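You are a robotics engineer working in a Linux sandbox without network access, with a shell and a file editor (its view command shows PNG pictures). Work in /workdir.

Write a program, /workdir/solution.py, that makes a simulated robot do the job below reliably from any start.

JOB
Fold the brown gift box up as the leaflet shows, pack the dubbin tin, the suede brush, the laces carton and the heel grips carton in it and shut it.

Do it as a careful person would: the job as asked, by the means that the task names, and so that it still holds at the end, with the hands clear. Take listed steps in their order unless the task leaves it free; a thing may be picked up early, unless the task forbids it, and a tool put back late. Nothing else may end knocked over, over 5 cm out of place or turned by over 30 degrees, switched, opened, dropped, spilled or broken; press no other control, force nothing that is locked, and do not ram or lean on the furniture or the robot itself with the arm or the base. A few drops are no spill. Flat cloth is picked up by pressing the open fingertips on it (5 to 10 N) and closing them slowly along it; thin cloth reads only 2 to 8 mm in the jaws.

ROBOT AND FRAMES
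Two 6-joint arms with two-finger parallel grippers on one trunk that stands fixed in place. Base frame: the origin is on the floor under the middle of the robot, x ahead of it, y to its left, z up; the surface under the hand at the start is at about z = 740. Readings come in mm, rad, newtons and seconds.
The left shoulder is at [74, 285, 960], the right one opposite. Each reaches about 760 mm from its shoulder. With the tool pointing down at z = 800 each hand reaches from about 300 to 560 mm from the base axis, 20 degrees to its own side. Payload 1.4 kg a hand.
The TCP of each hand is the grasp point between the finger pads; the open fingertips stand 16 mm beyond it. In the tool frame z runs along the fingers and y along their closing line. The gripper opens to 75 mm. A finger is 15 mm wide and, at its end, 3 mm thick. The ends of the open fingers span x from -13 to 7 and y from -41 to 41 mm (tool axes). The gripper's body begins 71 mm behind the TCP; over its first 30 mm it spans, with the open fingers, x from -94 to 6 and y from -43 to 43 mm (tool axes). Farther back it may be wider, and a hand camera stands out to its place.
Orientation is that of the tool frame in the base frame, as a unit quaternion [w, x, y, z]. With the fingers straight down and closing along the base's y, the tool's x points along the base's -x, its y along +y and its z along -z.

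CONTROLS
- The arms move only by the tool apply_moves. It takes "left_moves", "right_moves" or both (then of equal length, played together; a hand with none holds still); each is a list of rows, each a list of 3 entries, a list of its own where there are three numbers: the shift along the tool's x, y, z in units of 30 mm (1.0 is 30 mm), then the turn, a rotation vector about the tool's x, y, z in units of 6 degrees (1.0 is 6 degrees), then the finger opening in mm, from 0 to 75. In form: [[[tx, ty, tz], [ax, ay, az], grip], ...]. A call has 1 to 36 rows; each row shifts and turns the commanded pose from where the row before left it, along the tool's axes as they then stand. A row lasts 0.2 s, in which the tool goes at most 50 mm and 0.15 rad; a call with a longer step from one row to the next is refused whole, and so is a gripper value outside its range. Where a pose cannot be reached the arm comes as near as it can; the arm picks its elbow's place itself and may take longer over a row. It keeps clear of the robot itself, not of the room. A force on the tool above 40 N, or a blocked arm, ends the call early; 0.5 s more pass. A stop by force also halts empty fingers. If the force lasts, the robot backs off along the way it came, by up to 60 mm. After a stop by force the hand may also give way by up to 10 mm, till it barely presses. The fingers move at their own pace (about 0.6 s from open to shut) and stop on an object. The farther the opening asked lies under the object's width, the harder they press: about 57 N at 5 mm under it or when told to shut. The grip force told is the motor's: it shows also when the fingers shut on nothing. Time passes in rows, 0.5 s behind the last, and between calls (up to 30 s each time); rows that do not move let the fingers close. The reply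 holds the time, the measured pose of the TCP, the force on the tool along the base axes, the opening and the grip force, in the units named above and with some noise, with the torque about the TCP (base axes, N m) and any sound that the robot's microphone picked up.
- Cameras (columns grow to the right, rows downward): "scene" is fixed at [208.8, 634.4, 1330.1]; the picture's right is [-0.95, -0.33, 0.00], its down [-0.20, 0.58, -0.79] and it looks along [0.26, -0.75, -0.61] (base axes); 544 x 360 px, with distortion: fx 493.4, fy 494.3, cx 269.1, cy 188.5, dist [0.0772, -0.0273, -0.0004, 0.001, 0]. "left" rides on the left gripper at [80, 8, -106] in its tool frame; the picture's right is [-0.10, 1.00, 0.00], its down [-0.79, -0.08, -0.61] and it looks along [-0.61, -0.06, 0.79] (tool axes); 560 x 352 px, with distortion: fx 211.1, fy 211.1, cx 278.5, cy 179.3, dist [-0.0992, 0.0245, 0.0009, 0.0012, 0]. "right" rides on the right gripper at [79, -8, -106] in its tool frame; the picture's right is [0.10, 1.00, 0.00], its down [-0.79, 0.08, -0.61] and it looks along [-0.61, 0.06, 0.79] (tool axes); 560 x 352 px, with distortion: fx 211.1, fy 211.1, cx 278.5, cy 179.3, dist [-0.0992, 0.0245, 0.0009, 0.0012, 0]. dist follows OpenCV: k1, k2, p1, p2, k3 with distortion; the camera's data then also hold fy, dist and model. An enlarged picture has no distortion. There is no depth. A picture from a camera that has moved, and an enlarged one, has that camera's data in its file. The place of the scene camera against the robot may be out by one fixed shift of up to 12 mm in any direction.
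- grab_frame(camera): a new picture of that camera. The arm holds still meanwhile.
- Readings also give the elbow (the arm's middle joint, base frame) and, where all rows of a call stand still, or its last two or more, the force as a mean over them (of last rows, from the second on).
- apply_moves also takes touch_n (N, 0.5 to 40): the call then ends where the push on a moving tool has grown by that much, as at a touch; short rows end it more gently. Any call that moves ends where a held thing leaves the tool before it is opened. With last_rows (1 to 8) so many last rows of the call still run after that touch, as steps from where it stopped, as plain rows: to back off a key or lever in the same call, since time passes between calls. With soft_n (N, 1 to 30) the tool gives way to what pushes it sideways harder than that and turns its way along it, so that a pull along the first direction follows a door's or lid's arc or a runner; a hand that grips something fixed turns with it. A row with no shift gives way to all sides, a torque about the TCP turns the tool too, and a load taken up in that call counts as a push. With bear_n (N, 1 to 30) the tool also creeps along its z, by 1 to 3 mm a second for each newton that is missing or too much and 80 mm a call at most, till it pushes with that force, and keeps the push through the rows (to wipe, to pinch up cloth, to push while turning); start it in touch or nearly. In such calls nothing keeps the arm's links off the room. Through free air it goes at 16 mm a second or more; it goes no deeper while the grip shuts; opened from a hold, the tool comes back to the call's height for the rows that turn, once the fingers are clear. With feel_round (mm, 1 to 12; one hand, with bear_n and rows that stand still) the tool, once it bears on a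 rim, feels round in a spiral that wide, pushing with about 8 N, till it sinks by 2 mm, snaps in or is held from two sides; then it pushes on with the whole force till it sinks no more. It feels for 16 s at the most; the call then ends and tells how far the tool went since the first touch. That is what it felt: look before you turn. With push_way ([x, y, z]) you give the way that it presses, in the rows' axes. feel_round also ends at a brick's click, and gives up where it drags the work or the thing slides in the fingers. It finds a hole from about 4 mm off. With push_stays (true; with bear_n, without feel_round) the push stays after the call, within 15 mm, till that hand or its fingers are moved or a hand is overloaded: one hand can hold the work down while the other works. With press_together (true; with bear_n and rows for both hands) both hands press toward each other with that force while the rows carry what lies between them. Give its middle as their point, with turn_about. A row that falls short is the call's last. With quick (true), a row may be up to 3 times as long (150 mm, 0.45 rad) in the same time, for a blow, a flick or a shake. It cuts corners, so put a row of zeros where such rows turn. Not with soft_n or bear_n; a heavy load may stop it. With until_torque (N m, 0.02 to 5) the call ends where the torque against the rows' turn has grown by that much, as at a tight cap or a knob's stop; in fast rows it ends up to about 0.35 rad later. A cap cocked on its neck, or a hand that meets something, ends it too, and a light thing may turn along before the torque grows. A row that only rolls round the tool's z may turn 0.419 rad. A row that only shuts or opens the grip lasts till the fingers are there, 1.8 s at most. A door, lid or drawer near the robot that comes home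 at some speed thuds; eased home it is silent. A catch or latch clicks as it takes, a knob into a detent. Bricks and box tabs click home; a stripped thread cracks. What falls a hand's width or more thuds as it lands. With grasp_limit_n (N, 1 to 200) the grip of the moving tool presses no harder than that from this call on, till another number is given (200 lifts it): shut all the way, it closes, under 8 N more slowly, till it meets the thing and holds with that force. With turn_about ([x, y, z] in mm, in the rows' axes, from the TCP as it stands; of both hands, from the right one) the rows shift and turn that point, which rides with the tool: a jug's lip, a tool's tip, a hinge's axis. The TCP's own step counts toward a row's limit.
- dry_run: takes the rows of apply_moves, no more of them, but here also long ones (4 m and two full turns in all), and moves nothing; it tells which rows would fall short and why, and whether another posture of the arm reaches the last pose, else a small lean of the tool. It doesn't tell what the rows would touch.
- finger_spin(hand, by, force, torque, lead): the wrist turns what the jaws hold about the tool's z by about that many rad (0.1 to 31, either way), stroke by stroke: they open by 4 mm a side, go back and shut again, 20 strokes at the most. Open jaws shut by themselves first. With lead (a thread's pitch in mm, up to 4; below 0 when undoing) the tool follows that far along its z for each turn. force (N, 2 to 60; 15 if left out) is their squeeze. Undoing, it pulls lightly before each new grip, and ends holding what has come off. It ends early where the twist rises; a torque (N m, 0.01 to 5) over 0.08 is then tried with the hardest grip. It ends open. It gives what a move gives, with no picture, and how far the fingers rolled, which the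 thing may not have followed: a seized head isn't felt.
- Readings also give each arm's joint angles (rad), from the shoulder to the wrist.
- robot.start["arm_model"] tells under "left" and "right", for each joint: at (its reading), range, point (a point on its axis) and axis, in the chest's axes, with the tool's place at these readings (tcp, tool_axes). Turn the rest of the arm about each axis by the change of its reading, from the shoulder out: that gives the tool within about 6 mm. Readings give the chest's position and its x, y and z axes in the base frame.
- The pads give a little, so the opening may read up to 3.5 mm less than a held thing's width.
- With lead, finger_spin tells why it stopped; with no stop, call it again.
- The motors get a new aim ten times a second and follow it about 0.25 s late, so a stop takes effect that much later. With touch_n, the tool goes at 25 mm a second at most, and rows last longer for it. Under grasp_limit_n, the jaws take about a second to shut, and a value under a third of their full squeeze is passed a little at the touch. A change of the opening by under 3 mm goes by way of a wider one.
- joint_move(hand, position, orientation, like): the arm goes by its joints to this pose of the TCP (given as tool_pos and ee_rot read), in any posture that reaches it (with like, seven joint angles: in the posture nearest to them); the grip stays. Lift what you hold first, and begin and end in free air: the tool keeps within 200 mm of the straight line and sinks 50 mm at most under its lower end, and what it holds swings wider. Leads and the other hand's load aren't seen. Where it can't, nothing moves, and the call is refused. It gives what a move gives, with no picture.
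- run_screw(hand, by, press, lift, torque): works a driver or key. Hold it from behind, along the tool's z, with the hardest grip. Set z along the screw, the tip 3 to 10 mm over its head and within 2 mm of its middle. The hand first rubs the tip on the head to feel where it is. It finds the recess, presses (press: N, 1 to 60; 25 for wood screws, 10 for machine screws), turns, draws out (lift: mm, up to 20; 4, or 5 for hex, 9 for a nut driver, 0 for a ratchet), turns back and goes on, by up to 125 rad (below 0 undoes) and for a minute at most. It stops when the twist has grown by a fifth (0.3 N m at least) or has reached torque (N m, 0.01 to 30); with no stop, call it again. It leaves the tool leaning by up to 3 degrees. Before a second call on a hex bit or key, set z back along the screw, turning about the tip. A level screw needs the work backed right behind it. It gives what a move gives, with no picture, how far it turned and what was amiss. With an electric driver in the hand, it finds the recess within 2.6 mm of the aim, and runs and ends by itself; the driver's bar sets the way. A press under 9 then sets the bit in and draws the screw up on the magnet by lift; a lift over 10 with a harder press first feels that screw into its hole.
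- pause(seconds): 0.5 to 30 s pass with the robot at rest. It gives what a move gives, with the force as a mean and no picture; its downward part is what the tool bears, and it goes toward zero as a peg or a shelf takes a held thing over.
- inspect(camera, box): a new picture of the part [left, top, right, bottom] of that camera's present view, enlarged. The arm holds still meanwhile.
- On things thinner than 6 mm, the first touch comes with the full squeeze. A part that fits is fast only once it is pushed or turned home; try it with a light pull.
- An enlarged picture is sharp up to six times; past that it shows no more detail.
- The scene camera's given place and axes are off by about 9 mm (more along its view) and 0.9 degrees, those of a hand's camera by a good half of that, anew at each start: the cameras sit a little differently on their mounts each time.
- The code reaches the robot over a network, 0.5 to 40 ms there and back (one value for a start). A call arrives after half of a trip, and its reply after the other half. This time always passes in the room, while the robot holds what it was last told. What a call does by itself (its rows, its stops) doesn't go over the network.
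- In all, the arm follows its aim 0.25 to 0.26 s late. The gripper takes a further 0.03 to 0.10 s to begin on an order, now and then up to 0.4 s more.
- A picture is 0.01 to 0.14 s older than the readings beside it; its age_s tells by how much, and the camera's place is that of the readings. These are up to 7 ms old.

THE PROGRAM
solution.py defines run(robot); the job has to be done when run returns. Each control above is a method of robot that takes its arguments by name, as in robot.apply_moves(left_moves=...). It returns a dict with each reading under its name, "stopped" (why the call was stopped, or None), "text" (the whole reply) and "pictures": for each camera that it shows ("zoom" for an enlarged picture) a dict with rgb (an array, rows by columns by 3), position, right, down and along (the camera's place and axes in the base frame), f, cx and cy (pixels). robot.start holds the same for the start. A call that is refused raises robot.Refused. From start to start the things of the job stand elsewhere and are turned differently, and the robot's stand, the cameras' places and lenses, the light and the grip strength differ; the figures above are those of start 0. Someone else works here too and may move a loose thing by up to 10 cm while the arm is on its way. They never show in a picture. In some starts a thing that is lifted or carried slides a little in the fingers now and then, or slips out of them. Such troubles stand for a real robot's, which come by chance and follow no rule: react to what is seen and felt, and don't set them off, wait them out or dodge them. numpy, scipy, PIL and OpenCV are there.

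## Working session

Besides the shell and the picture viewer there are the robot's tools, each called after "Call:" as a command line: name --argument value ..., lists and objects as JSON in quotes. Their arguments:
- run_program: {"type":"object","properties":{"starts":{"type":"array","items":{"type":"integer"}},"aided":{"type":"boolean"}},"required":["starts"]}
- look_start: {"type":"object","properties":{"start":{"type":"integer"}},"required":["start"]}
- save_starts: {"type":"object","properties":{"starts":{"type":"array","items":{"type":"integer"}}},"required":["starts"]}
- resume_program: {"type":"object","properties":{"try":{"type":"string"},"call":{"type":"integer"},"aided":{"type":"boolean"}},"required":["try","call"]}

Start 0 reads:
clock: 0.0
left_tool_pos: [272.1, 30.8, 952.9]
left_ee_rot: [0.006, 0.005, 1.0, -0.001]
left_ft_force: [0.3, 0.4, 0.0]
left_ft_torque: [-0.01, -0.03, 0.01]
left_gripper_width: 75.1
left_grip_force: 0.1
left_joint angles: [0.815, 0.379, 0.0, 1.478, 1.276, 1.58, 0.805]
left_elbow: [141.0, 214.0, 1204.9]
right_tool_pos: [342.4, -288.6, 994.1]
right_ee_rot: [0.001, -0.003, 1.0, 0.006]
right_ft_force: [0.4, -0.2, -0.9]
right_ft_torque: [-0.01, -0.04, 0.0]
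right_gripper_width: 75.1
right_grip_force: 0.1
right_joint angles: [0.03, 0.208, 0.0, 1.539, 1.393, 1.559, 0.024]
right_elbow: [133.9, -298.0, 1218.0]
chest position: [-0.0, 0.1, 960.0]
chest axes: [[1.0, 0.0, 0.0], [0.0, 1.0, 0.0], [0.0, 0.0, 1.0]]
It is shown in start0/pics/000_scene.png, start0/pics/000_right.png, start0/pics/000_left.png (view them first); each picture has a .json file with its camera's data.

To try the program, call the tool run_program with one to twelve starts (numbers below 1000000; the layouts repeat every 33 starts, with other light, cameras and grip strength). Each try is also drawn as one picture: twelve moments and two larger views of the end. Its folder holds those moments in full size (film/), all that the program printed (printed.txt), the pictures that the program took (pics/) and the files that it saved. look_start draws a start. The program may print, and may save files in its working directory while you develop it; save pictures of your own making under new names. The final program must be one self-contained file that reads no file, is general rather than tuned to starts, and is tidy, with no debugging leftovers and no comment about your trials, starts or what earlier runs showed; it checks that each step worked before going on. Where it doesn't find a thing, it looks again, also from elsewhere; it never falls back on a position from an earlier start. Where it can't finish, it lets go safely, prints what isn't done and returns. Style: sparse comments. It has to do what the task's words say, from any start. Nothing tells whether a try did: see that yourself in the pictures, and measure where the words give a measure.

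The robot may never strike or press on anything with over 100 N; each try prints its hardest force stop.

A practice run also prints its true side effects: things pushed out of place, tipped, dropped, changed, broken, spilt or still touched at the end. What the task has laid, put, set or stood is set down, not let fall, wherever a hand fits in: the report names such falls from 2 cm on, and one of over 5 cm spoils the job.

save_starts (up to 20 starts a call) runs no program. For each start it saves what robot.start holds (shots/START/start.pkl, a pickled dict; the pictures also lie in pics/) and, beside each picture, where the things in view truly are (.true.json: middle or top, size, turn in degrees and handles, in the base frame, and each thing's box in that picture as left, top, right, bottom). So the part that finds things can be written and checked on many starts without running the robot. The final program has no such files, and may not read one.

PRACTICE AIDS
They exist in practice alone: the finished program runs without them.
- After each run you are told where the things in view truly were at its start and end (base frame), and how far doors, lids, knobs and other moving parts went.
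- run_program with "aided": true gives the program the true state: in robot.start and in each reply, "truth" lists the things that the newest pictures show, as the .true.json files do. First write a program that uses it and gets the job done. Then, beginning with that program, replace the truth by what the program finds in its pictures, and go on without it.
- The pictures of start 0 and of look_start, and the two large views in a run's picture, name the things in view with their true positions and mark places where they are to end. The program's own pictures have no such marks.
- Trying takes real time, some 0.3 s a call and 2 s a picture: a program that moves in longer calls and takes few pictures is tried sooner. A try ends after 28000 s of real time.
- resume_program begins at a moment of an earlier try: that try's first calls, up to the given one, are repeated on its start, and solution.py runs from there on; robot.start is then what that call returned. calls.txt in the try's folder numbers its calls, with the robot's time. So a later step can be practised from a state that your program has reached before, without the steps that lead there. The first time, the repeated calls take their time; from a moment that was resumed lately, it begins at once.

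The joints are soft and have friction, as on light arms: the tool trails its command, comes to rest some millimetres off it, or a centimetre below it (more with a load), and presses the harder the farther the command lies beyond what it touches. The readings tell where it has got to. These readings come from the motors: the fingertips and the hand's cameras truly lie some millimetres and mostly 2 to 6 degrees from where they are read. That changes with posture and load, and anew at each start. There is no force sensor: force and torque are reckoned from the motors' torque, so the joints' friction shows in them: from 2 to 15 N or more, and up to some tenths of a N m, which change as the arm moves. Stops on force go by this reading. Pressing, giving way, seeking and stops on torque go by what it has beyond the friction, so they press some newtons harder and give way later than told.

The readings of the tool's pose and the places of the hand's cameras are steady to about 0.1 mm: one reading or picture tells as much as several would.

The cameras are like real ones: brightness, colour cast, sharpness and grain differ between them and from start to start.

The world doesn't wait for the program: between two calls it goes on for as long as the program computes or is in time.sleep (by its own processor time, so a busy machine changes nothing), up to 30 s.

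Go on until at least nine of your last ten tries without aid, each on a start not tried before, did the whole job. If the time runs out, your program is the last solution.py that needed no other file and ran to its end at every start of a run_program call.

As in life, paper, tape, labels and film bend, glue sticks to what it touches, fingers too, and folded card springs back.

```bash
cd /workdir; ls -laR . | head -50; for f in start0/pics/*.json; do echo $f; cat $f; echo; done; nproc; free -g; python3 -V
```

```text
.:
total 16
drwxr-xr-x  4 agent agent 4096 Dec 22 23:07 .
drwxr-xr-x 22 root  root  4096 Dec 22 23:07 ..
drwxr-xr-x  2 agent agent 4096 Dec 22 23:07 pics
drwxr-xr-x  3 agent agent 4096 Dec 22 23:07 start0

./pics:
total 8
drwxr-xr-x 2 agent agent 4096 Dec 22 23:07 .
drwxr-xr-x 4 agent agent 4096 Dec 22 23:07 ..

./start0:
total 12
drwxr-xr-x 3 agent agent 4096 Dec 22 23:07 .
drwxr-xr-x 4 agent agent 4096 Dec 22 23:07 ..
drwxr-xr-x 2 agent agent 4096 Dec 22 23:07 pics

./start0/pics:
total 828
drwxr-xr-x 2 agent agent   4096 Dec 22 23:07 .
drwxr-xr-x 3 agent agent   4096 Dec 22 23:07 ..
-rw-r--r-- 1 agent agent    273 Jan  1  1970 000_left.json
-rw-r--r-- 1 agent agent 275661 Jan  1  1970 000_left.png
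-rw-r--r-- 1 agent agent    275 Jan  1  1970 000_right.json
-rw-r--r-- 1 agent agent 270519 Jan  1  1970 000_right.png
-rw-r--r-- 1 agent agent    275 Jan  1  1970 000_scene.json
-rw-r--r-- 1 agent agent 272680 Jan  1  1970 000_scene.png
start0/pics/000_left.json
{"position": [191.7, 38.9, 1058.1], "right": [0.1082, 0.9941, 0.0014], "down": [0.779, -0.0857, 0.6212], "along": [0.6177, -0.0661, -0.7837], "f": 211.1, "cx": 278.5, "cy": 179.3, "fy": 211.1, "dist": [-0.0992, 0.0245, 0.0009, 0.0012, 0], "model": "radial", "age_s": 0.099}
start0/pics/000_right.json
{"position": [262.5, -299.1, 1100.1], "right": [-0.1017, 0.9947, 0.0135], "down": [0.7865, 0.0721, 0.6133], "along": [0.6091, 0.0731, -0.7897], "f": 211.1, "cx": 278.5, "cy": 179.3, "fy": 211.1, "dist": [-0.0992, 0.0245, 0.0009, 0.0012, 0], "model": "radial", "age_s": 0.114}
start0/pics/000_scene.json
{"position": [208.8, 634.4, 1330.1], "right": [-0.9452, -0.3264, 0.0], "down": [-0.2004, 0.5802, -0.7895], "along": [0.2577, -0.7462, -0.6138], "f": 493.4, "cx": 269.1, "cy": 188.5, "fy": 494.3, "dist": [0.0772, -0.0273, -0.0004, 0.001, 0], "model": "radial", "age_s": 0.113}
2
               total        used        free      shared  buff/cache   available
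Mem:               3           0           3           0           0           3
Swap:              0           0           0
Python 3.13.15
```

View /workdir/start0/pics/000_scene.png

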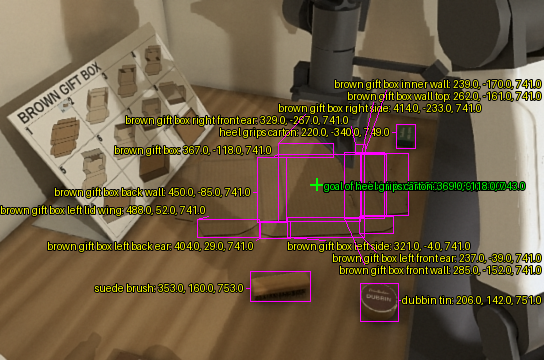

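View /workdir/start0/pics/000_right.png

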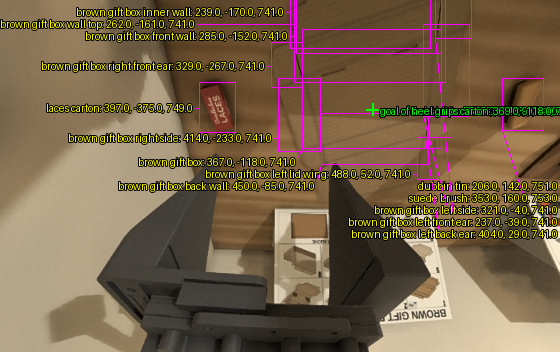

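View /workdir/start0/pics/000_left.png

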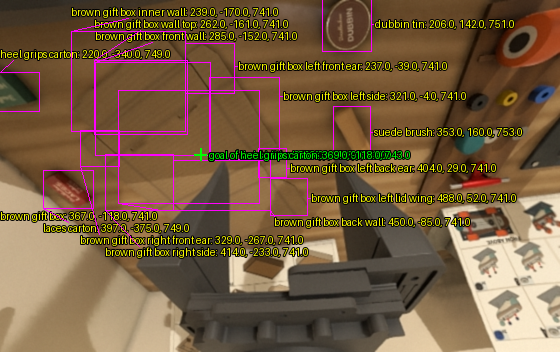

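Call:
save_starts --starts '[0,1,2,3,4,5,6,7,8,9,10,11,12,13,14,15,16,17,18,19]'

```text
shots/0: start.pkl, pics/000_scene.true.json, pics/000_right.true.json, pics/000_left.true.json
shots/1: start.pkl, pics/000_scene.true.json, pics/000_right.true.json, pics/000_left.true.json
shots/2: start.pkl, pics/000_scene.true.json, pics/000_right.true.json, pics/000_left.true.json
shots/3: start.pkl, pics/000_scene.true.json, pics/000_right.true.json, pics/000_left.true.json
shots/4: start.pkl, pics/000_scene.true.json, pics/000_right.true.json, pics/000_left.true.json
shots/5: start.pkl, pics/000_scene.true.json, pics/000_right.true.json, pics/000_left.true.json
shots/6: start.pkl, pics/000_scene.true.json, pics/000_right.true.json, pics/000_left.true.json
shots/7: start.pkl, pics/000_scene.true.json, pics/000_right.true.json, pics/000_left.true.json
shots/8: start.pkl, pics/000_scene.true.json, pics/000_right.true.json, pics/000_left.true.json
shots/9: start.pkl, pics/000_scene.true.json, pics/000_right.true.json, pics/000_left.true.json
shots/10: start.pkl, pics/000_scene.true.json, pics/000_right.true.json, pics/000_left.true.json
shots/11: start.pkl, pics/000_scene.true.json, pics/000_right.true.json, pics/000_left.true.json
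shots/12: start.pkl, pics/000_scene.true.json, pics/000_right.true.json, pics/000_left.true.json
shots/13: start.pkl, pics/000_scene.true.json, pics/000_right.true.json, pics/000_left.true.json
shots/14: start.pkl, pics/000_scene.true.json, pics/000_right.true.json, pics/000_left.true.json
shots/15: start.pkl, pics/000_scene.true.json, pics/000_right.true.json, pics/000_left.true.json
shots/16: start.pkl, pics/000_scene.true.json, pics/000_right.true.json, pics/000_left.true.json
shots/17: start.pkl, pics/000_scene.true.json, pics/000_right.true.json, pics/000_left.true.json
shots/18: start.pkl, pics/000_scene.true.json, pics/000_right.true.json, pics/000_left.true.json
shots/19: start.pkl, pics/000_scene.true.json, pics/000_right.true.json, pics/000_left.true.json
```

```bash
cd /workdir; ls -R shots/0; cat shots/0/pics/000_scene.true.json; echo; python3 -c "
import pickle
d=pickle.load(open('shots/0/start.pkl','rb'))
for k,v in d.items():
    if k=='pictures':
        for c,p in v.items(): print(c,{a:(b.shape if a=='rgb' else b) for a,b in p.items()})
    else: print(k,':',v)
"; pip list 2>/dev/null
```

```text
shots/0:
pics
start.pkl

shots/0/pics:
000_left.json
000_left.png
000_left.true.json
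000_right.json
000_right.png
000_right.true.json
000_scene.json
000_scene.png
000_scene.true.json
{"time_s": 0.0, "things": [{"name": "brown gift box", "centre": [367.0, -118.0, 741.0], "size": [203.0, 135.0, 3.0], "yaw": -68.0, "tilt": 0, "foot_top_z": [740.0, 743.0], "box": [278, 154, 360, 221]}, {"name": "dubbin tin", "centre": [206.0, 142.0, 751.0], "size": [54.0, 54.0, 22.0], "yaw": -173.0, "tilt": 0, "foot_top_z": [740.0, 762.0], "box": [360, 283, 398, 321]}, {"name": "brown gift box inside", "top": [369.0, -118.0, 743.0], "size": [176.0, 98.0], "yaw": -68.0}, {"name": "suede brush", "centre": [353.0, 160.0, 753.0], "size": [90.0, 28.0, 26.0], "yaw": -151.0, "tilt": 0, "foot_top_z": [740.0, 766.0], "box": [250, 271, 310, 301]}, {"name": "laces carton", "centre": [397.0, -375.0, 749.0], "size": [75.0, 30.0, 18.0], "yaw": -166.0, "tilt": 0, "foot_top_z": [740.0, 758.0]}, {"name": "heel grips carton", "centre": [220.0, -340.0, 749.0], "size": [62.0, 36.0, 18.0], "yaw": -87.0, "tilt": 0, "foot_top_z": [740.0, 758.0], "box": [396, 124, 415, 148]}, {"name": "brown gift box left side", "centre": [321.0, -4.0, 741.0], "moves": "turns", "axis": [0.93, 0.37, 0.0], "pivot": [329.0, -24.0, 741.0], "now": 0.0, "shut_open": [90.0, 0.0], "box": [287, 217, 364, 237]}, {"name": "brown gift box left front ear", "centre": [237.0, -39.0, 741.0], "handles": [[221.0, -55.0, 741.0]], "moves": "turns", "axis": [-0.37, 0.93, 0.0], "pivot": [262.0, -28.0, 741.0], "now": -0.0, "shut_open": [90.0, 0.0], "box": [359, 216, 393, 233]}, {"name": "brown gift box left back ear", "centre": [404.0, 29.0, 741.0], "handles": [[424.0, 27.0, 741.0]], "moves": "turns", "axis": [0.37, -0.93, 0.0], "pivot": [381.0, 20.0, 741.0], "now": 0.0, "shut_open": [90.0, 0.0], "box": [260, 221, 290, 238]}, {"name": "brown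 gift box right front ear", "centre": [329.0, -267.0, 741.0], "handles": [[308.0, -270.0, 741.0]], "moves": "turns", "axis": [-0.37, 0.93, 0.0], "pivot": [354.0, -257.0, 741.0], "now": -0.0, "shut_open": [90.0, 0.0], "box": [355, 144, 365, 153]}, {"name": "brown gift box right side", "centre": [414.0, -233.0, 741.0], "moves": "turns", "axis": [-0.93, -0.37, 0.0], "pivot": [405.0, -212.0, 741.0], "now": 0.0, "shut_open": [90.0, 0.0], "box": [278, 143, 333, 157]}, {"name": "brown gift box front wall", "centre": [285.0, -152.0, 741.0], "moves": "turns", "axis": [-0.37, 0.93, 0.0], "pivot": [305.0, -144.0, 741.0], "now": -0.0, "shut_open": [90.0, 0.0], "box": [344, 152, 384, 218]}, {"name": "brown gift box wall top", "centre": [262.0, -161.0, 741.0], "moves": "turns", "axis": [-0.37, 0.93, 0.0], "pivot": [265.0, -160.0, 741.0], "now": -0.0, "shut_open": [90.0, 0.0], "box": [361, 154, 386, 215]}, {"name": "brown gift box inner wall", "centre": [239.0, -170.0, 741.0], "handles": [[227.0, -175.0, 741.0]], "moves": "turns", "axis": [-0.37, 0.93, 0.0], "pivot": [259.0, -162.0, 741.0], "now": 0.0, "shut_open": [90.0, 0.0], "box": [364, 153, 408, 215]}, {"name": "brown gift box left lid wing", "centre": [488.0, 52.0, 741.0], "handles": [[493.0, 66.0, 741.0]], "moves": "turns", "axis": [0.93, 0.37, 0.0], "pivot": [492.0, 37.0, 741.0], "now": 0.0, "shut_open": [90.0, 0.0], "box": [197, 219, 259, 237]}, {"name": "brown gift box back wall", "centre": [450.0, -85.0, 741.0], "moves": "turns", "axis": [0.37, -0.93, 0.0], "pivot": [430.0, -93.0, 741.0], "now": -0.0, "shut_open": [90.0, 0.0], "box": [257, 157, 286, 222]}]}
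stopped : None
text : clock: 0.0
left_tool_pos: [272.1, 30.8, 952.9]
left_ee_rot: [0.006, 0.005, 1.0, -0.001]
left_ft_force: [0.3, 0.4, 0.0]
left_ft_torque: [-0.01, -0.03, 0.01]
left_gripper_width: 75.1
left_grip_force: 0.1
left_joint angles: [0.815, 0.379, 0.0, 1.478, 1.276, 1.58, 0.805]
left_elbow: [141.0, 214.0, 1204.9]
right_tool_pos: [342.4, -288.6, 994.1]
right_ee_rot: [0.001, -0.003, 1.0, 0.006]
right_ft_force: [0.4, -0.2, -0.9]
right_ft_torque: [-0.01, -0.04, 0.0]
right_gripper_width: 75.1
right_grip_force: 0.1
right_joint angles: [0.03, 0.208, 0.0, 1.539, 1.393, 1.559, 0.024]
right_elbow: [133.9, -298.0, 1218.0]
chest position: [-0.0, 0.1, 960.0]
chest axes: [[1.0, 0.0, 0.0], [0.0, 1.0, 0.0], [0.0, 0.0, 1.0]]
clock : 0.0
left_tool_pos : [272.1, 30.8, 952.9]
left_ee_rot : [0.006, 0.005, 1.0, -0.001]
left_ft_force : [0.3, 0.4, 0.0]
left_ft_torque : [-0.01, -0.03, 0.01]
left_gripper_width : 75.1
left_grip_force : 0.1
left_joint angles : [0.815, 0.379, 0.0, 1.478, 1.276, 1.58, 0.805]
left_elbow : [141.0, 214.0, 1204.9]
right_tool_pos : [342.4, -288.6, 994.1]
right_ee_rot : [0.001, -0.003, 1.0, 0.006]
right_ft_force : [0.4, -0.2, -0.9]
right_ft_torque : [-0.01, -0.04, 0.0]
right_gripper_width : 75.1
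right_grip_force : 0.1
right_joint angles : [0.03, 0.208, 0.0, 1.539, 1.393, 1.559, 0.024]
right_elbow : [133.9, -298.0, 1218.0]
chest position : [-0.0, 0.1, 960.0]
chest axes : [[1.0, 0.0, 0.0], [0.0, 1.0, 0.0], [0.0, 0.0, 1.0]]
scene {'position': array([ 208.8,  634.4, 1330.1]), 'right': array([-0.9452, -0.3264,  0.    ]), 'down': array([-0.2004,  0.5802, -0.7895]), 'along': array([ 0.2577, -0.7462, -0.6138]), 'f': 493.4, 'cx': 269.1, 'cy': 188.5, 'fy': 494.3, 'dist': array([ 0.0772, -0.0273, -0.0004,  0.001 ,  0.    ]), 'model': 'radial', 'age_s': 0.113, 'rgb': (360, 544, 3)}
right {'position': array([ 262.5, -299.1, 1100.1]), 'right': array([-0.1017,  0.9947,  0.0135]), 'down': array([0.7865, 0.0721, 0.6133]), 'along': array([ 0.6091,  0.0731, -0.7897]), 'f': 211.1, 'cx': 278.5, 'cy': 179.3, 'fy': 211.1, 'dist': array([-0.0992,  0.0245,  0.0009,  0.0012,  0.    ]), 'model': 'radial', 'age_s': 0.114, 'rgb': (352, 560, 3)}
left {'position': array([ 191.7,   38.9, 1058.1]), 'right': array([0.1082, 0.9941, 0.0014]), 'down': array([ 0.779 , -0.0857,  0.6212]), 'along': array([ 0.6177, -0.0661, -0.7837]), 'f': 211.1, 'cx': 278.5, 'cy': 179.3, 'fy': 211.1, 'dist': array([-0.0992,  0.0245,  0.0009,  0.0012,  0.    ]), 'model': 'radial', 'age_s': 0.099, 'rgb': (352, 560, 3)}
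arm_model : {'left': {'at': [0.81507, 0.37874, 0.0, 1.47777, 1.27531, 1.579, 0.8046], 'range': [[-2.58309, 3.01942], [-1.53589, 2.05949], [0.0, 0.0], [0.03491, 3.05433], [-1.53589, 1.53589], [0.03491, 3.10669], [-2.05949, 2.05949]], 'point': [[60.0, 300.0, -40.9], [73.7, 285.4, 0.0], [73.7, 285.4, 0.0], [140.6, 214.4, 245.3], [313.5, 31.0, 233.8], [341.1, 1.8, 160.2], [314.4, 30.5, 124.5]], 'axis': [[0.0, 0.0, -1.0], [0.7277, 0.6859, 0.0], [0.0, 0.0, 0.0], [0.7277, 0.6859, 0.0], [0.7277, 0.6859, 0.0], [0.6858, -0.7277, 0.0097], [-0.0126, 0.0015, 0.9999]], 'slides': [False, False, False, False, False, False, False], 'tcp': [272.1, 30.7, -7.0], 'tool_axes': [[-0.9999, 0.0103, -0.0126], [0.0103, 0.9999, -0.0014], [0.0126, -0.0015, -0.9999]]}, 'right': {'at': [0.02967, 0.20787, 0.0, 1.53955, 1.39277, 1.55928, 0.02513], 'range': [[-2.58309, 3.01942], [-1.53589, 2.05949], [0.0, 0.0], [0.03491, 3.05433], [-1.53589, 1.53589], [0.03491, 3.10669], [-2.05949, 2.05949]], 'point': [[60.0, -300.0, -40.9], [80.0, -299.4, 0.0], [80.0, -299.4, 0.0], [134.4, -297.8, 258.3], [386.1, -290.3, 274.4], [425.6, -289.1, 200.4], [386.2, -289.9, 165.1]], 'axis': [[0.0, 0.0, 1.0], [-0.0297, 0.9996, 0.0], [0.0, 0.0, 0.0], [-0.0297, 0.9996, 0.0], [-0.0297, 0.9996, 0.0], [-0.9996, -0.0297, -0.0015], [0.0012, 0.0116, -0.9999]], 'slides': [False, False, False, False, False, False, False], 'tcp': [342.4, -288.6, 34.0], 'tool_axes': [[-1.0, -0.0047, -0.0012], [-0.0047, 0.9999, 0.0116], [0.0012, 0.0116, -0.9999]]}}
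```

Call:
save_starts --starts '[20,21,22,23,24,25,26,27,28,29,30,31,32]'

```text
shots/20: start.pkl, pics/000_scene.true.json, pics/000_right.true.json, pics/000_left.true.json
shots/21: start.pkl, pics/000_scene.true.json, pics/000_right.true.json, pics/000_left.true.json
shots/22: start.pkl, pics/000_scene.true.json, pics/000_right.true.json, pics/000_left.true.json
shots/23: start.pkl, pics/000_scene.true.json, pics/000_right.true.json, pics/000_left.true.json
shots/24: start.pkl, pics/000_scene.true.json, pics/000_right.true.json, pics/000_left.true.json
shots/25: start.pkl, pics/000_scene.true.json, pics/000_right.true.json, pics/000_left.true.json
shots/26: start.pkl, pics/000_scene.true.json, pics/000_right.true.json, pics/000_left.true.json
shots/27: start.pkl, pics/000_scene.true.json, pics/000_right.true.json, pics/000_left.true.json
shots/28: start.pkl, pics/000_scene.true.json, pics/000_right.true.json, pics/000_left.true.json
shots/29: start.pkl, pics/000_scene.true.json, pics/000_right.true.json, pics/000_left.true.json
shots/30: start.pkl, pics/000_scene.true.json, pics/000_right.true.json, pics/000_left.true.json
shots/31: start.pkl, pics/000_scene.true.json, pics/000_right.true.json, pics/000_left.true.json
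shots/32: start.pkl, pics/000_scene.true.json, pics/000_right.true.json, pics/000_left.true.json
```

```bash
cd /workdir; mkdir -p tmp; python3 -c "
import pickle, numpy as np, cv2
from PIL import Image
d=pickle.load(open('shots/0/start.pkl','rb'))
ims=[cv2.resize(d[c]['rgb'],None,fx=2,fy=2,interpolation=cv2.INTER_CUBIC) for c in ['scene','left','right']]
for c,i in zip(['scene','left','right'],ims): Image.fromarray(i).save(f'tmp/s0_{c}.png')
"; python3 -c "import cv2,scipy,numpy;print(cv2.__version__,scipy.__version__,numpy.__version__)"; python3 -c "import matplotlib"; python3 -c "import mujoco"; which gcc g++
```

```text
4.12.0 1.16.1 2.3.5Traceback (most recent call last):
  File "<string>", line 5, in <module>
    ims=[cv2.resize(d[c]['rgb'],None,fx=2,fy=2,interpolation=cv2.INTER_CUBIC) for c in ['scene','left','right']]
                    ~^^^
KeyError: 'scene'
Traceback (most recent call last):
  File "<string>", line 1, in <module>
    import matplotlib
ModuleNotFoundError: No module named 'matplotlib'
which: no gcc in (/usr/local/sbin:/usr/local/bin:/usr/sbin:/usr/bin:/sbin:/bin)
which: no g++ in (/usr/local/sbin:/usr/local/bin:/usr/sbin:/usr/bin:/sbin:/bin)
```

View /workdir/tmp/s0_scene.png

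```text
The path /workdir/tmp/s0_scene.png does not exist. Please provide a valid path.
```

View /workdir/tmp/s0_left.png

```text
The path /workdir/tmp/s0_left.png does not exist. Please provide a valid path.
```

View /workdir/tmp/s0_right.png

```text
The path /workdir/tmp/s0_right.png does not exist. Please provide a valid path.
```

```bash
cd /workdir; mkdir -p tmp; python3 -c "
import pickle, numpy as np, cv2
from PIL import Image
d=pickle.load(open('shots/0/start.pkl','rb'))
print(d.keys())
ims=[cv2.resize(d['pictures'][c]['rgb'],None,fx=2,fy=2,interpolation=cv2.INTER_CUBIC) for c in ['scene','left','right']]
for c,i in zip(['scene','left','right'],ims): Image.fromarray(i).save(f'tmp/s0_{c}.png')
"
```

```text
dict_keys(['stopped', 'text', 'clock', 'left_tool_pos', 'left_ee_rot', 'left_ft_force', 'left_ft_torque', 'left_gripper_width', 'left_grip_force', 'left_joint angles', 'left_elbow', 'right_tool_pos', 'right_ee_rot', 'right_ft_force', 'right_ft_torque', 'right_gripper_width', 'right_grip_force', 'right_joint angles', 'right_elbow', 'chest position', 'chest axes', 'pictures', 'arm_model'])
```

View /workdir/tmp/s0_scene.png

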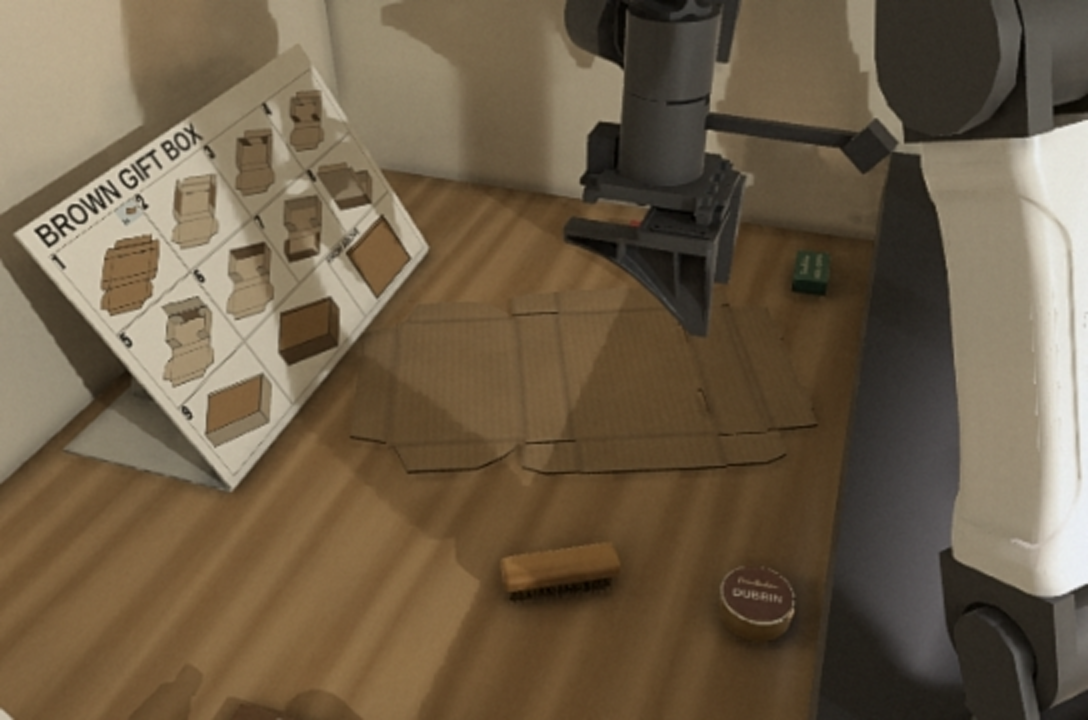

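View /workdir/tmp/s0_left.png

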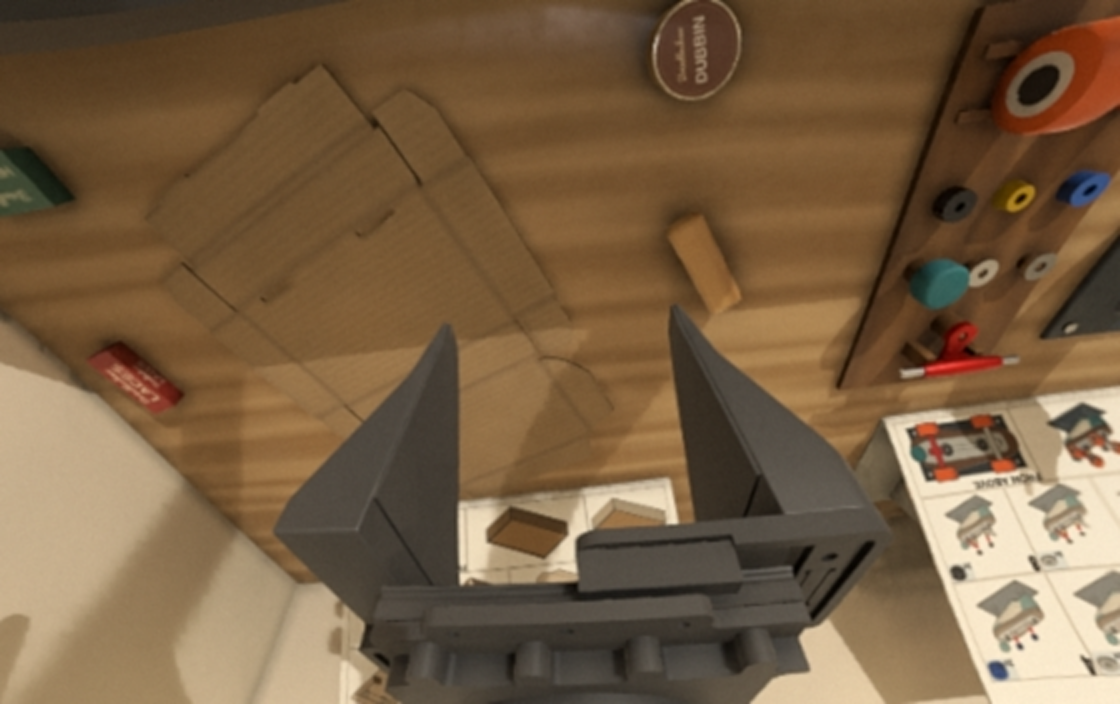

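View /workdir/tmp/s0_right.png

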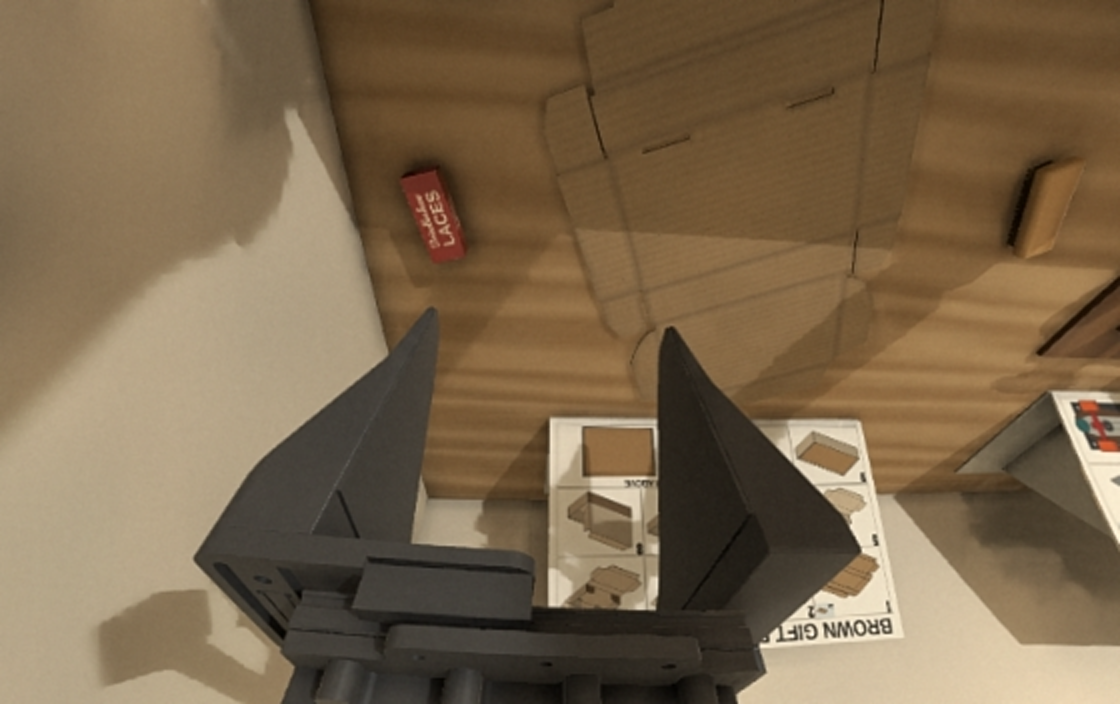

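```bash
cd /workdir; python3 -c "
import pickle, numpy as np, cv2, json
from PIL import Image
for page in range(3):
    ims=[]
    for s in range(page*12,min(33,page*12+12)):
        d=pickle.load(open(f'shots/{s}/start.pkl','rb'))
        im=d['pictures']['scene']['rgb'].copy()
        cv2.putText(im,str(s),(5,25),0,0.9,(255,255,0),2)
        ims.append(im)
    while len(ims)<12: ims.append(ims[0]*0)
    Image.fromarray(np.vstack([np.hstack(ims[i*3:i*3+3]) for i in range(4)])).save(f'tmp/all{page}.png')
for s in range(33):
    T={}
    for c in ['scene','left','right']:
        for t in json.load(open(f'shots/{s}/pics/000_{c}.true.json'))['things']: T[t['name']]=t
    d=pickle.load(open(f'shots/{s}/start.pkl','rb'))
    print(s,[(n.split()[0],[int(x) for x in T[n]['centre']],int(T[n]['yaw']),) if n in T else None for n in ['brown gift box','dubbin tin','suede brush','laces carton','heel grips carton']],[int(x) for x in T['brown gift box']['size']], np.round(d['pictures']['scene']['position']), d['chest position'][2])
"
```

```text
0 [('brown', [367, -118, 741], -68), ('dubbin', [206, 142, 751], -173), ('suede', [353, 160, 753], -151), ('laces', [397, -375, 749], -166), ('heel', [220, -340, 749], -87)] [203, 135, 3] [ 209.  634. 1330.] 960.0
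1 [('brown', [412, -178, 741], -98), ('dubbin', [428, 94, 751], -77), ('suede', [614, 142, 753], -20), ('laces', [355, -383, 749], -26), ('heel', [452, -408, 749], 116)] [203, 135, 3] [ 116.  802. 1502.] 960.0
2 [('brown', [529, 11, 741], 100), ('dubbin', [568, 205, 751], 102), ('suede', [381, 218, 753], -1), ('laces', [486, -385, 749], 43), ('heel', [382, -383, 749], -152)] [203, 135, 3] [ 321.  600. 1636.] 960.1
3 [('brown', [437, -162, 741], -68), ('dubbin', [456, 93, 751], 79), ('suede', [573, 135, 753], 148), ('laces', [389, -449, 749], 77), ('heel', [566, -340, 749], -28)] [203, 135, 3] [ 305.  -55. 1798.] 960.0
4 [('brown', [369, -44, 741], -91), ('dubbin', [432, 230, 751], 20), ('suede', [327, 188, 753], 8), ('laces', [494, -262, 749], 38), ('heel', [277, -295, 749], 24)] [203, 135, 3] [  94.  528. 1524.] 960.1
5 [('brown', [339, -106, 741], -96), ('dubbin', [208, 100, 751], 80), ('suede', [339, 124, 753], -13), ('laces', [310, -318, 749], -164), ('heel', [412, -336, 749], 19)] [203, 135, 3] [ 268.  528. 1392.] 960.0
6 [('brown', [420, -76, 741], -69), ('dubbin', [352, 140, 751], -108), ('suede', [625, 228, 753], 65), ('laces', [377, -354, 749], 65), ('heel', [508, -269, 749], 80)] [203, 135, 3] [ 252.  542. 1426.] 959.9
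7 [('brown', [362, -134, 741], -78), ('dubbin', [409, 100, 751], 60), ('suede', [515, 109, 753], 62), ('laces', [606, -323, 749], 5), ('heel', [359, -376, 749], -166)] [203, 135, 3] [ 207.   41. 1792.] 960.1
8 [('brown', [491, -52, 741], -114), ('dubbin', [548, 264, 751], -113), ('suede', [343, 126, 753], -96), ('laces', [432, -267, 749], -87), ('heel', [474, -380, 749], -24)] [203, 135, 3] [ 246.  606. 1404.] 960.1
9 [('brown', [425, -47, 741], -100), ('dubbin', [694, 100, 751], 32), ('suede', [387, 214, 753], -109), ('laces', [394, -270, 749], 88), ('heel', [484, -351, 749], -156)] [203, 135, 3] [ 278.  548. 1489.] 960.0
10 [('brown', [451, -93, 741], -107), ('dubbin', [588, 233, 751], -174), ('suede', [501, 173, 753], 59), ('laces', [547, -423, 749], 158), ('heel', [504, -334, 749], -52)] [203, 135, 3] [ 339.  562. 1636.] 960.0
11 [('brown', [400, -72, 741], -73), ('dubbin', [493, 233, 751], -117), ('suede', [508, 144, 753], 1), ('laces', [632, -300, 749], 87), ('heel', [442, -303, 749], 159)] [203, 135, 3] [ 144.  -54. 2111.] 959.9
12 [('brown', [410, -38, 741], -59), ('dubbin', [385, 172, 751], 171), ('suede', [467, 266, 753], -148), ('laces', [476, -274, 749], -39), ('heel', [566, -200, 749], 104)] [203, 135, 3] [ 225.  467. 1573.] 960.0
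13 [('brown', [352, -33, 741], -97), ('dubbin', [263, 154, 751], -15), ('suede', [250, 269, 753], 5), ('laces', [269, -244, 749], -139), ('heel', [205, -330, 749], 94)] [203, 135, 3] [ 156.  736. 1339.] 960.0
14 [('brown', [464, -114, 741], 72), ('dubbin', [354, 204, 751], 62), ('suede', [554, 106, 753], 33), ('laces', [398, -344, 749], -140), ('heel', [279, -286, 749], -49)] [203, 135, 3] [  -6.  151. 2063.] 960.0
15 [('brown', [417, -44, 741], -120), ('dubbin', [388, 156, 751], 110), ('suede', [322, 272, 753], 172), ('laces', [299, -256, 749], 114), ('heel', [465, -339, 749], -133)] [203, 135, 3] [ 178.  596. 1473.] 959.9
16 [('brown', [356, -104, 741], -91), ('dubbin', [329, 202, 751], -132), ('suede', [516, 87, 753], 54), ('laces', [403, -363, 749], -78), ('heel', [571, -320, 749], 142)] [203, 135, 3] [-464. 1351. 2127.] 960.0
17 [('brown', [391, -85, 741], -76), ('dubbin', [293, 154, 751], -166), ('suede', [549, 218, 753], 53), ('laces', [556, -293, 749], -59), ('heel', [420, -397, 749], 37)] [203, 135, 3] [ 105.  483. 1630.] 959.9
18 [('brown', [399, -87, 741], -101), ('dubbin', [331, 136, 751], 4), ('suede', [526, 160, 753], 133), ('laces', [379, -298, 749], -121), ('heel', [569, -362, 749], -29)] [203, 135, 3] [ 200.  504. 1379.] 960.0
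19 [('brown', [490, -194, 741], -5), ('dubbin', [630, 124, 751], 20), ('suede', [402, 135, 753], 39), ('laces', [365, -421, 749], 116), ('heel', [582, -402, 749], 9)] [203, 135, 3] [ 135.  443. 1594.] 960.0
20 [('brown', [404, -113, 741], -122), ('dubbin', [344, 178, 751], 107), ('suede', [541, 108, 753], -56), ('laces', [322, -391, 749], 35), ('heel', [430, -379, 749], -14)] [203, 135, 3] [ 177.  844. 1536.] 960.2
21 [('brown', [448, -123, 741], -97), ('dubbin', [490, 139, 751], 66), ('suede', [633, 100, 753], -175), ('laces', [329, -390, 749], 1), ('heel', [416, -319, 749], 92)] [203, 135, 3] [ 139.  858. 1510.] 960.0
22 [('brown', [427, -91, 741], -123), ('dubbin', [361, 254, 751], -61), ('suede', [498, 216, 753], -41), ('laces', [312, -352, 749], 9), ('heel', [508, -371, 749], -116)] [203, 135, 3] [ 329.  640. 1346.] 960.0
23 [('brown', [414, -37, 741], -91), ('dubbin', [404, 183, 751], 107), ('suede', [505, 241, 753], 24), ('laces', [370, -364, 749], -131), ('heel', [551, -352, 749], 39)] [203, 135, 3] [ 323.  602. 1372.] 960.0
24 [('brown', [438, -124, 741], -87), ('dubbin', [520, 150, 751], -102), ('suede', [386, 117, 753], -44), ('laces', [367, -418, 749], 51), ('heel', [578, -310, 749], 177)] [203, 135, 3] [ 293.  610. 1566.] 960.0
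25 [('brown', [505, 16, 741], 87), ('dubbin', [329, 230, 751], -77), ('suede', [440, 247, 753], 95), ('laces', [364, -201, 749], -66), ('heel', [446, -261, 749], 160)] [203, 135, 3] [ 146.  545. 1430.] 959.8
26 [('brown', [333, -115, 741], 131), ('dubbin', [196, 86, 751], -36), ('suede', [342, 179, 753], 11), ('laces', [412, -417, 749], 113), ('heel', [548, -384, 749], 53)] [203, 135, 3] [ 165.  -84. 1744.] 959.9
27 [('brown', [445, -53, 741], -69), ('dubbin', [315, 156, 751], -27), ('suede', [438, 175, 753], 70), ('laces', [477, -244, 749], 179), ('heel', [516, -341, 749], -83)] [203, 135, 3] [ 165.  405. 1494.] 959.9
28 [('brown', [334, -35, 741], -94), ('dubbin', [380, 232, 751], -138), ('suede', [488, 201, 753], 70), ('laces', [273, -274, 749], 149), ('heel', [516, -326, 749], 12)] [203, 135, 3] [-108.  946. 2050.] 960.0
29 [('brown', [465, -61, 741], -50), ('dubbin', [602, 204, 751], 146), ('suede', [406, 162, 753], 13), ('laces', [696, -178, 749], 58), ('heel', [506, -279, 749], -134)] [203, 135, 3] [  43.  854. 1561.] 960.2
30 [('brown', [374, -16, 741], -101), ('dubbin', [414, 164, 751], 20), ('suede', [327, 238, 753], -69), ('laces', [480, -366, 749], -13), ('heel', [410, -285, 749], -114)] [203, 135, 3] [ 264.  653. 1417.] 960.0
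31 [('brown', [424, -169, 741], -121), ('dubbin', [429, 171, 751], -45), ('suede', [436, 85, 753], 176), ('laces', [327, -486, 749], -23), ('heel', [435, -456, 749], 135)] [203, 135, 3] [ 322. -144. 1760.] 960.0
32 [('brown', [447, -130, 741], -77), ('dubbin', [362, 111, 751], 128), ('suede', [521, 172, 753], 3), ('laces', [552, -444, 749], -10), ('heel', [334, -438, 749], 42)] [203, 135, 3] [ 139. -290. 1745.] 960.1
```

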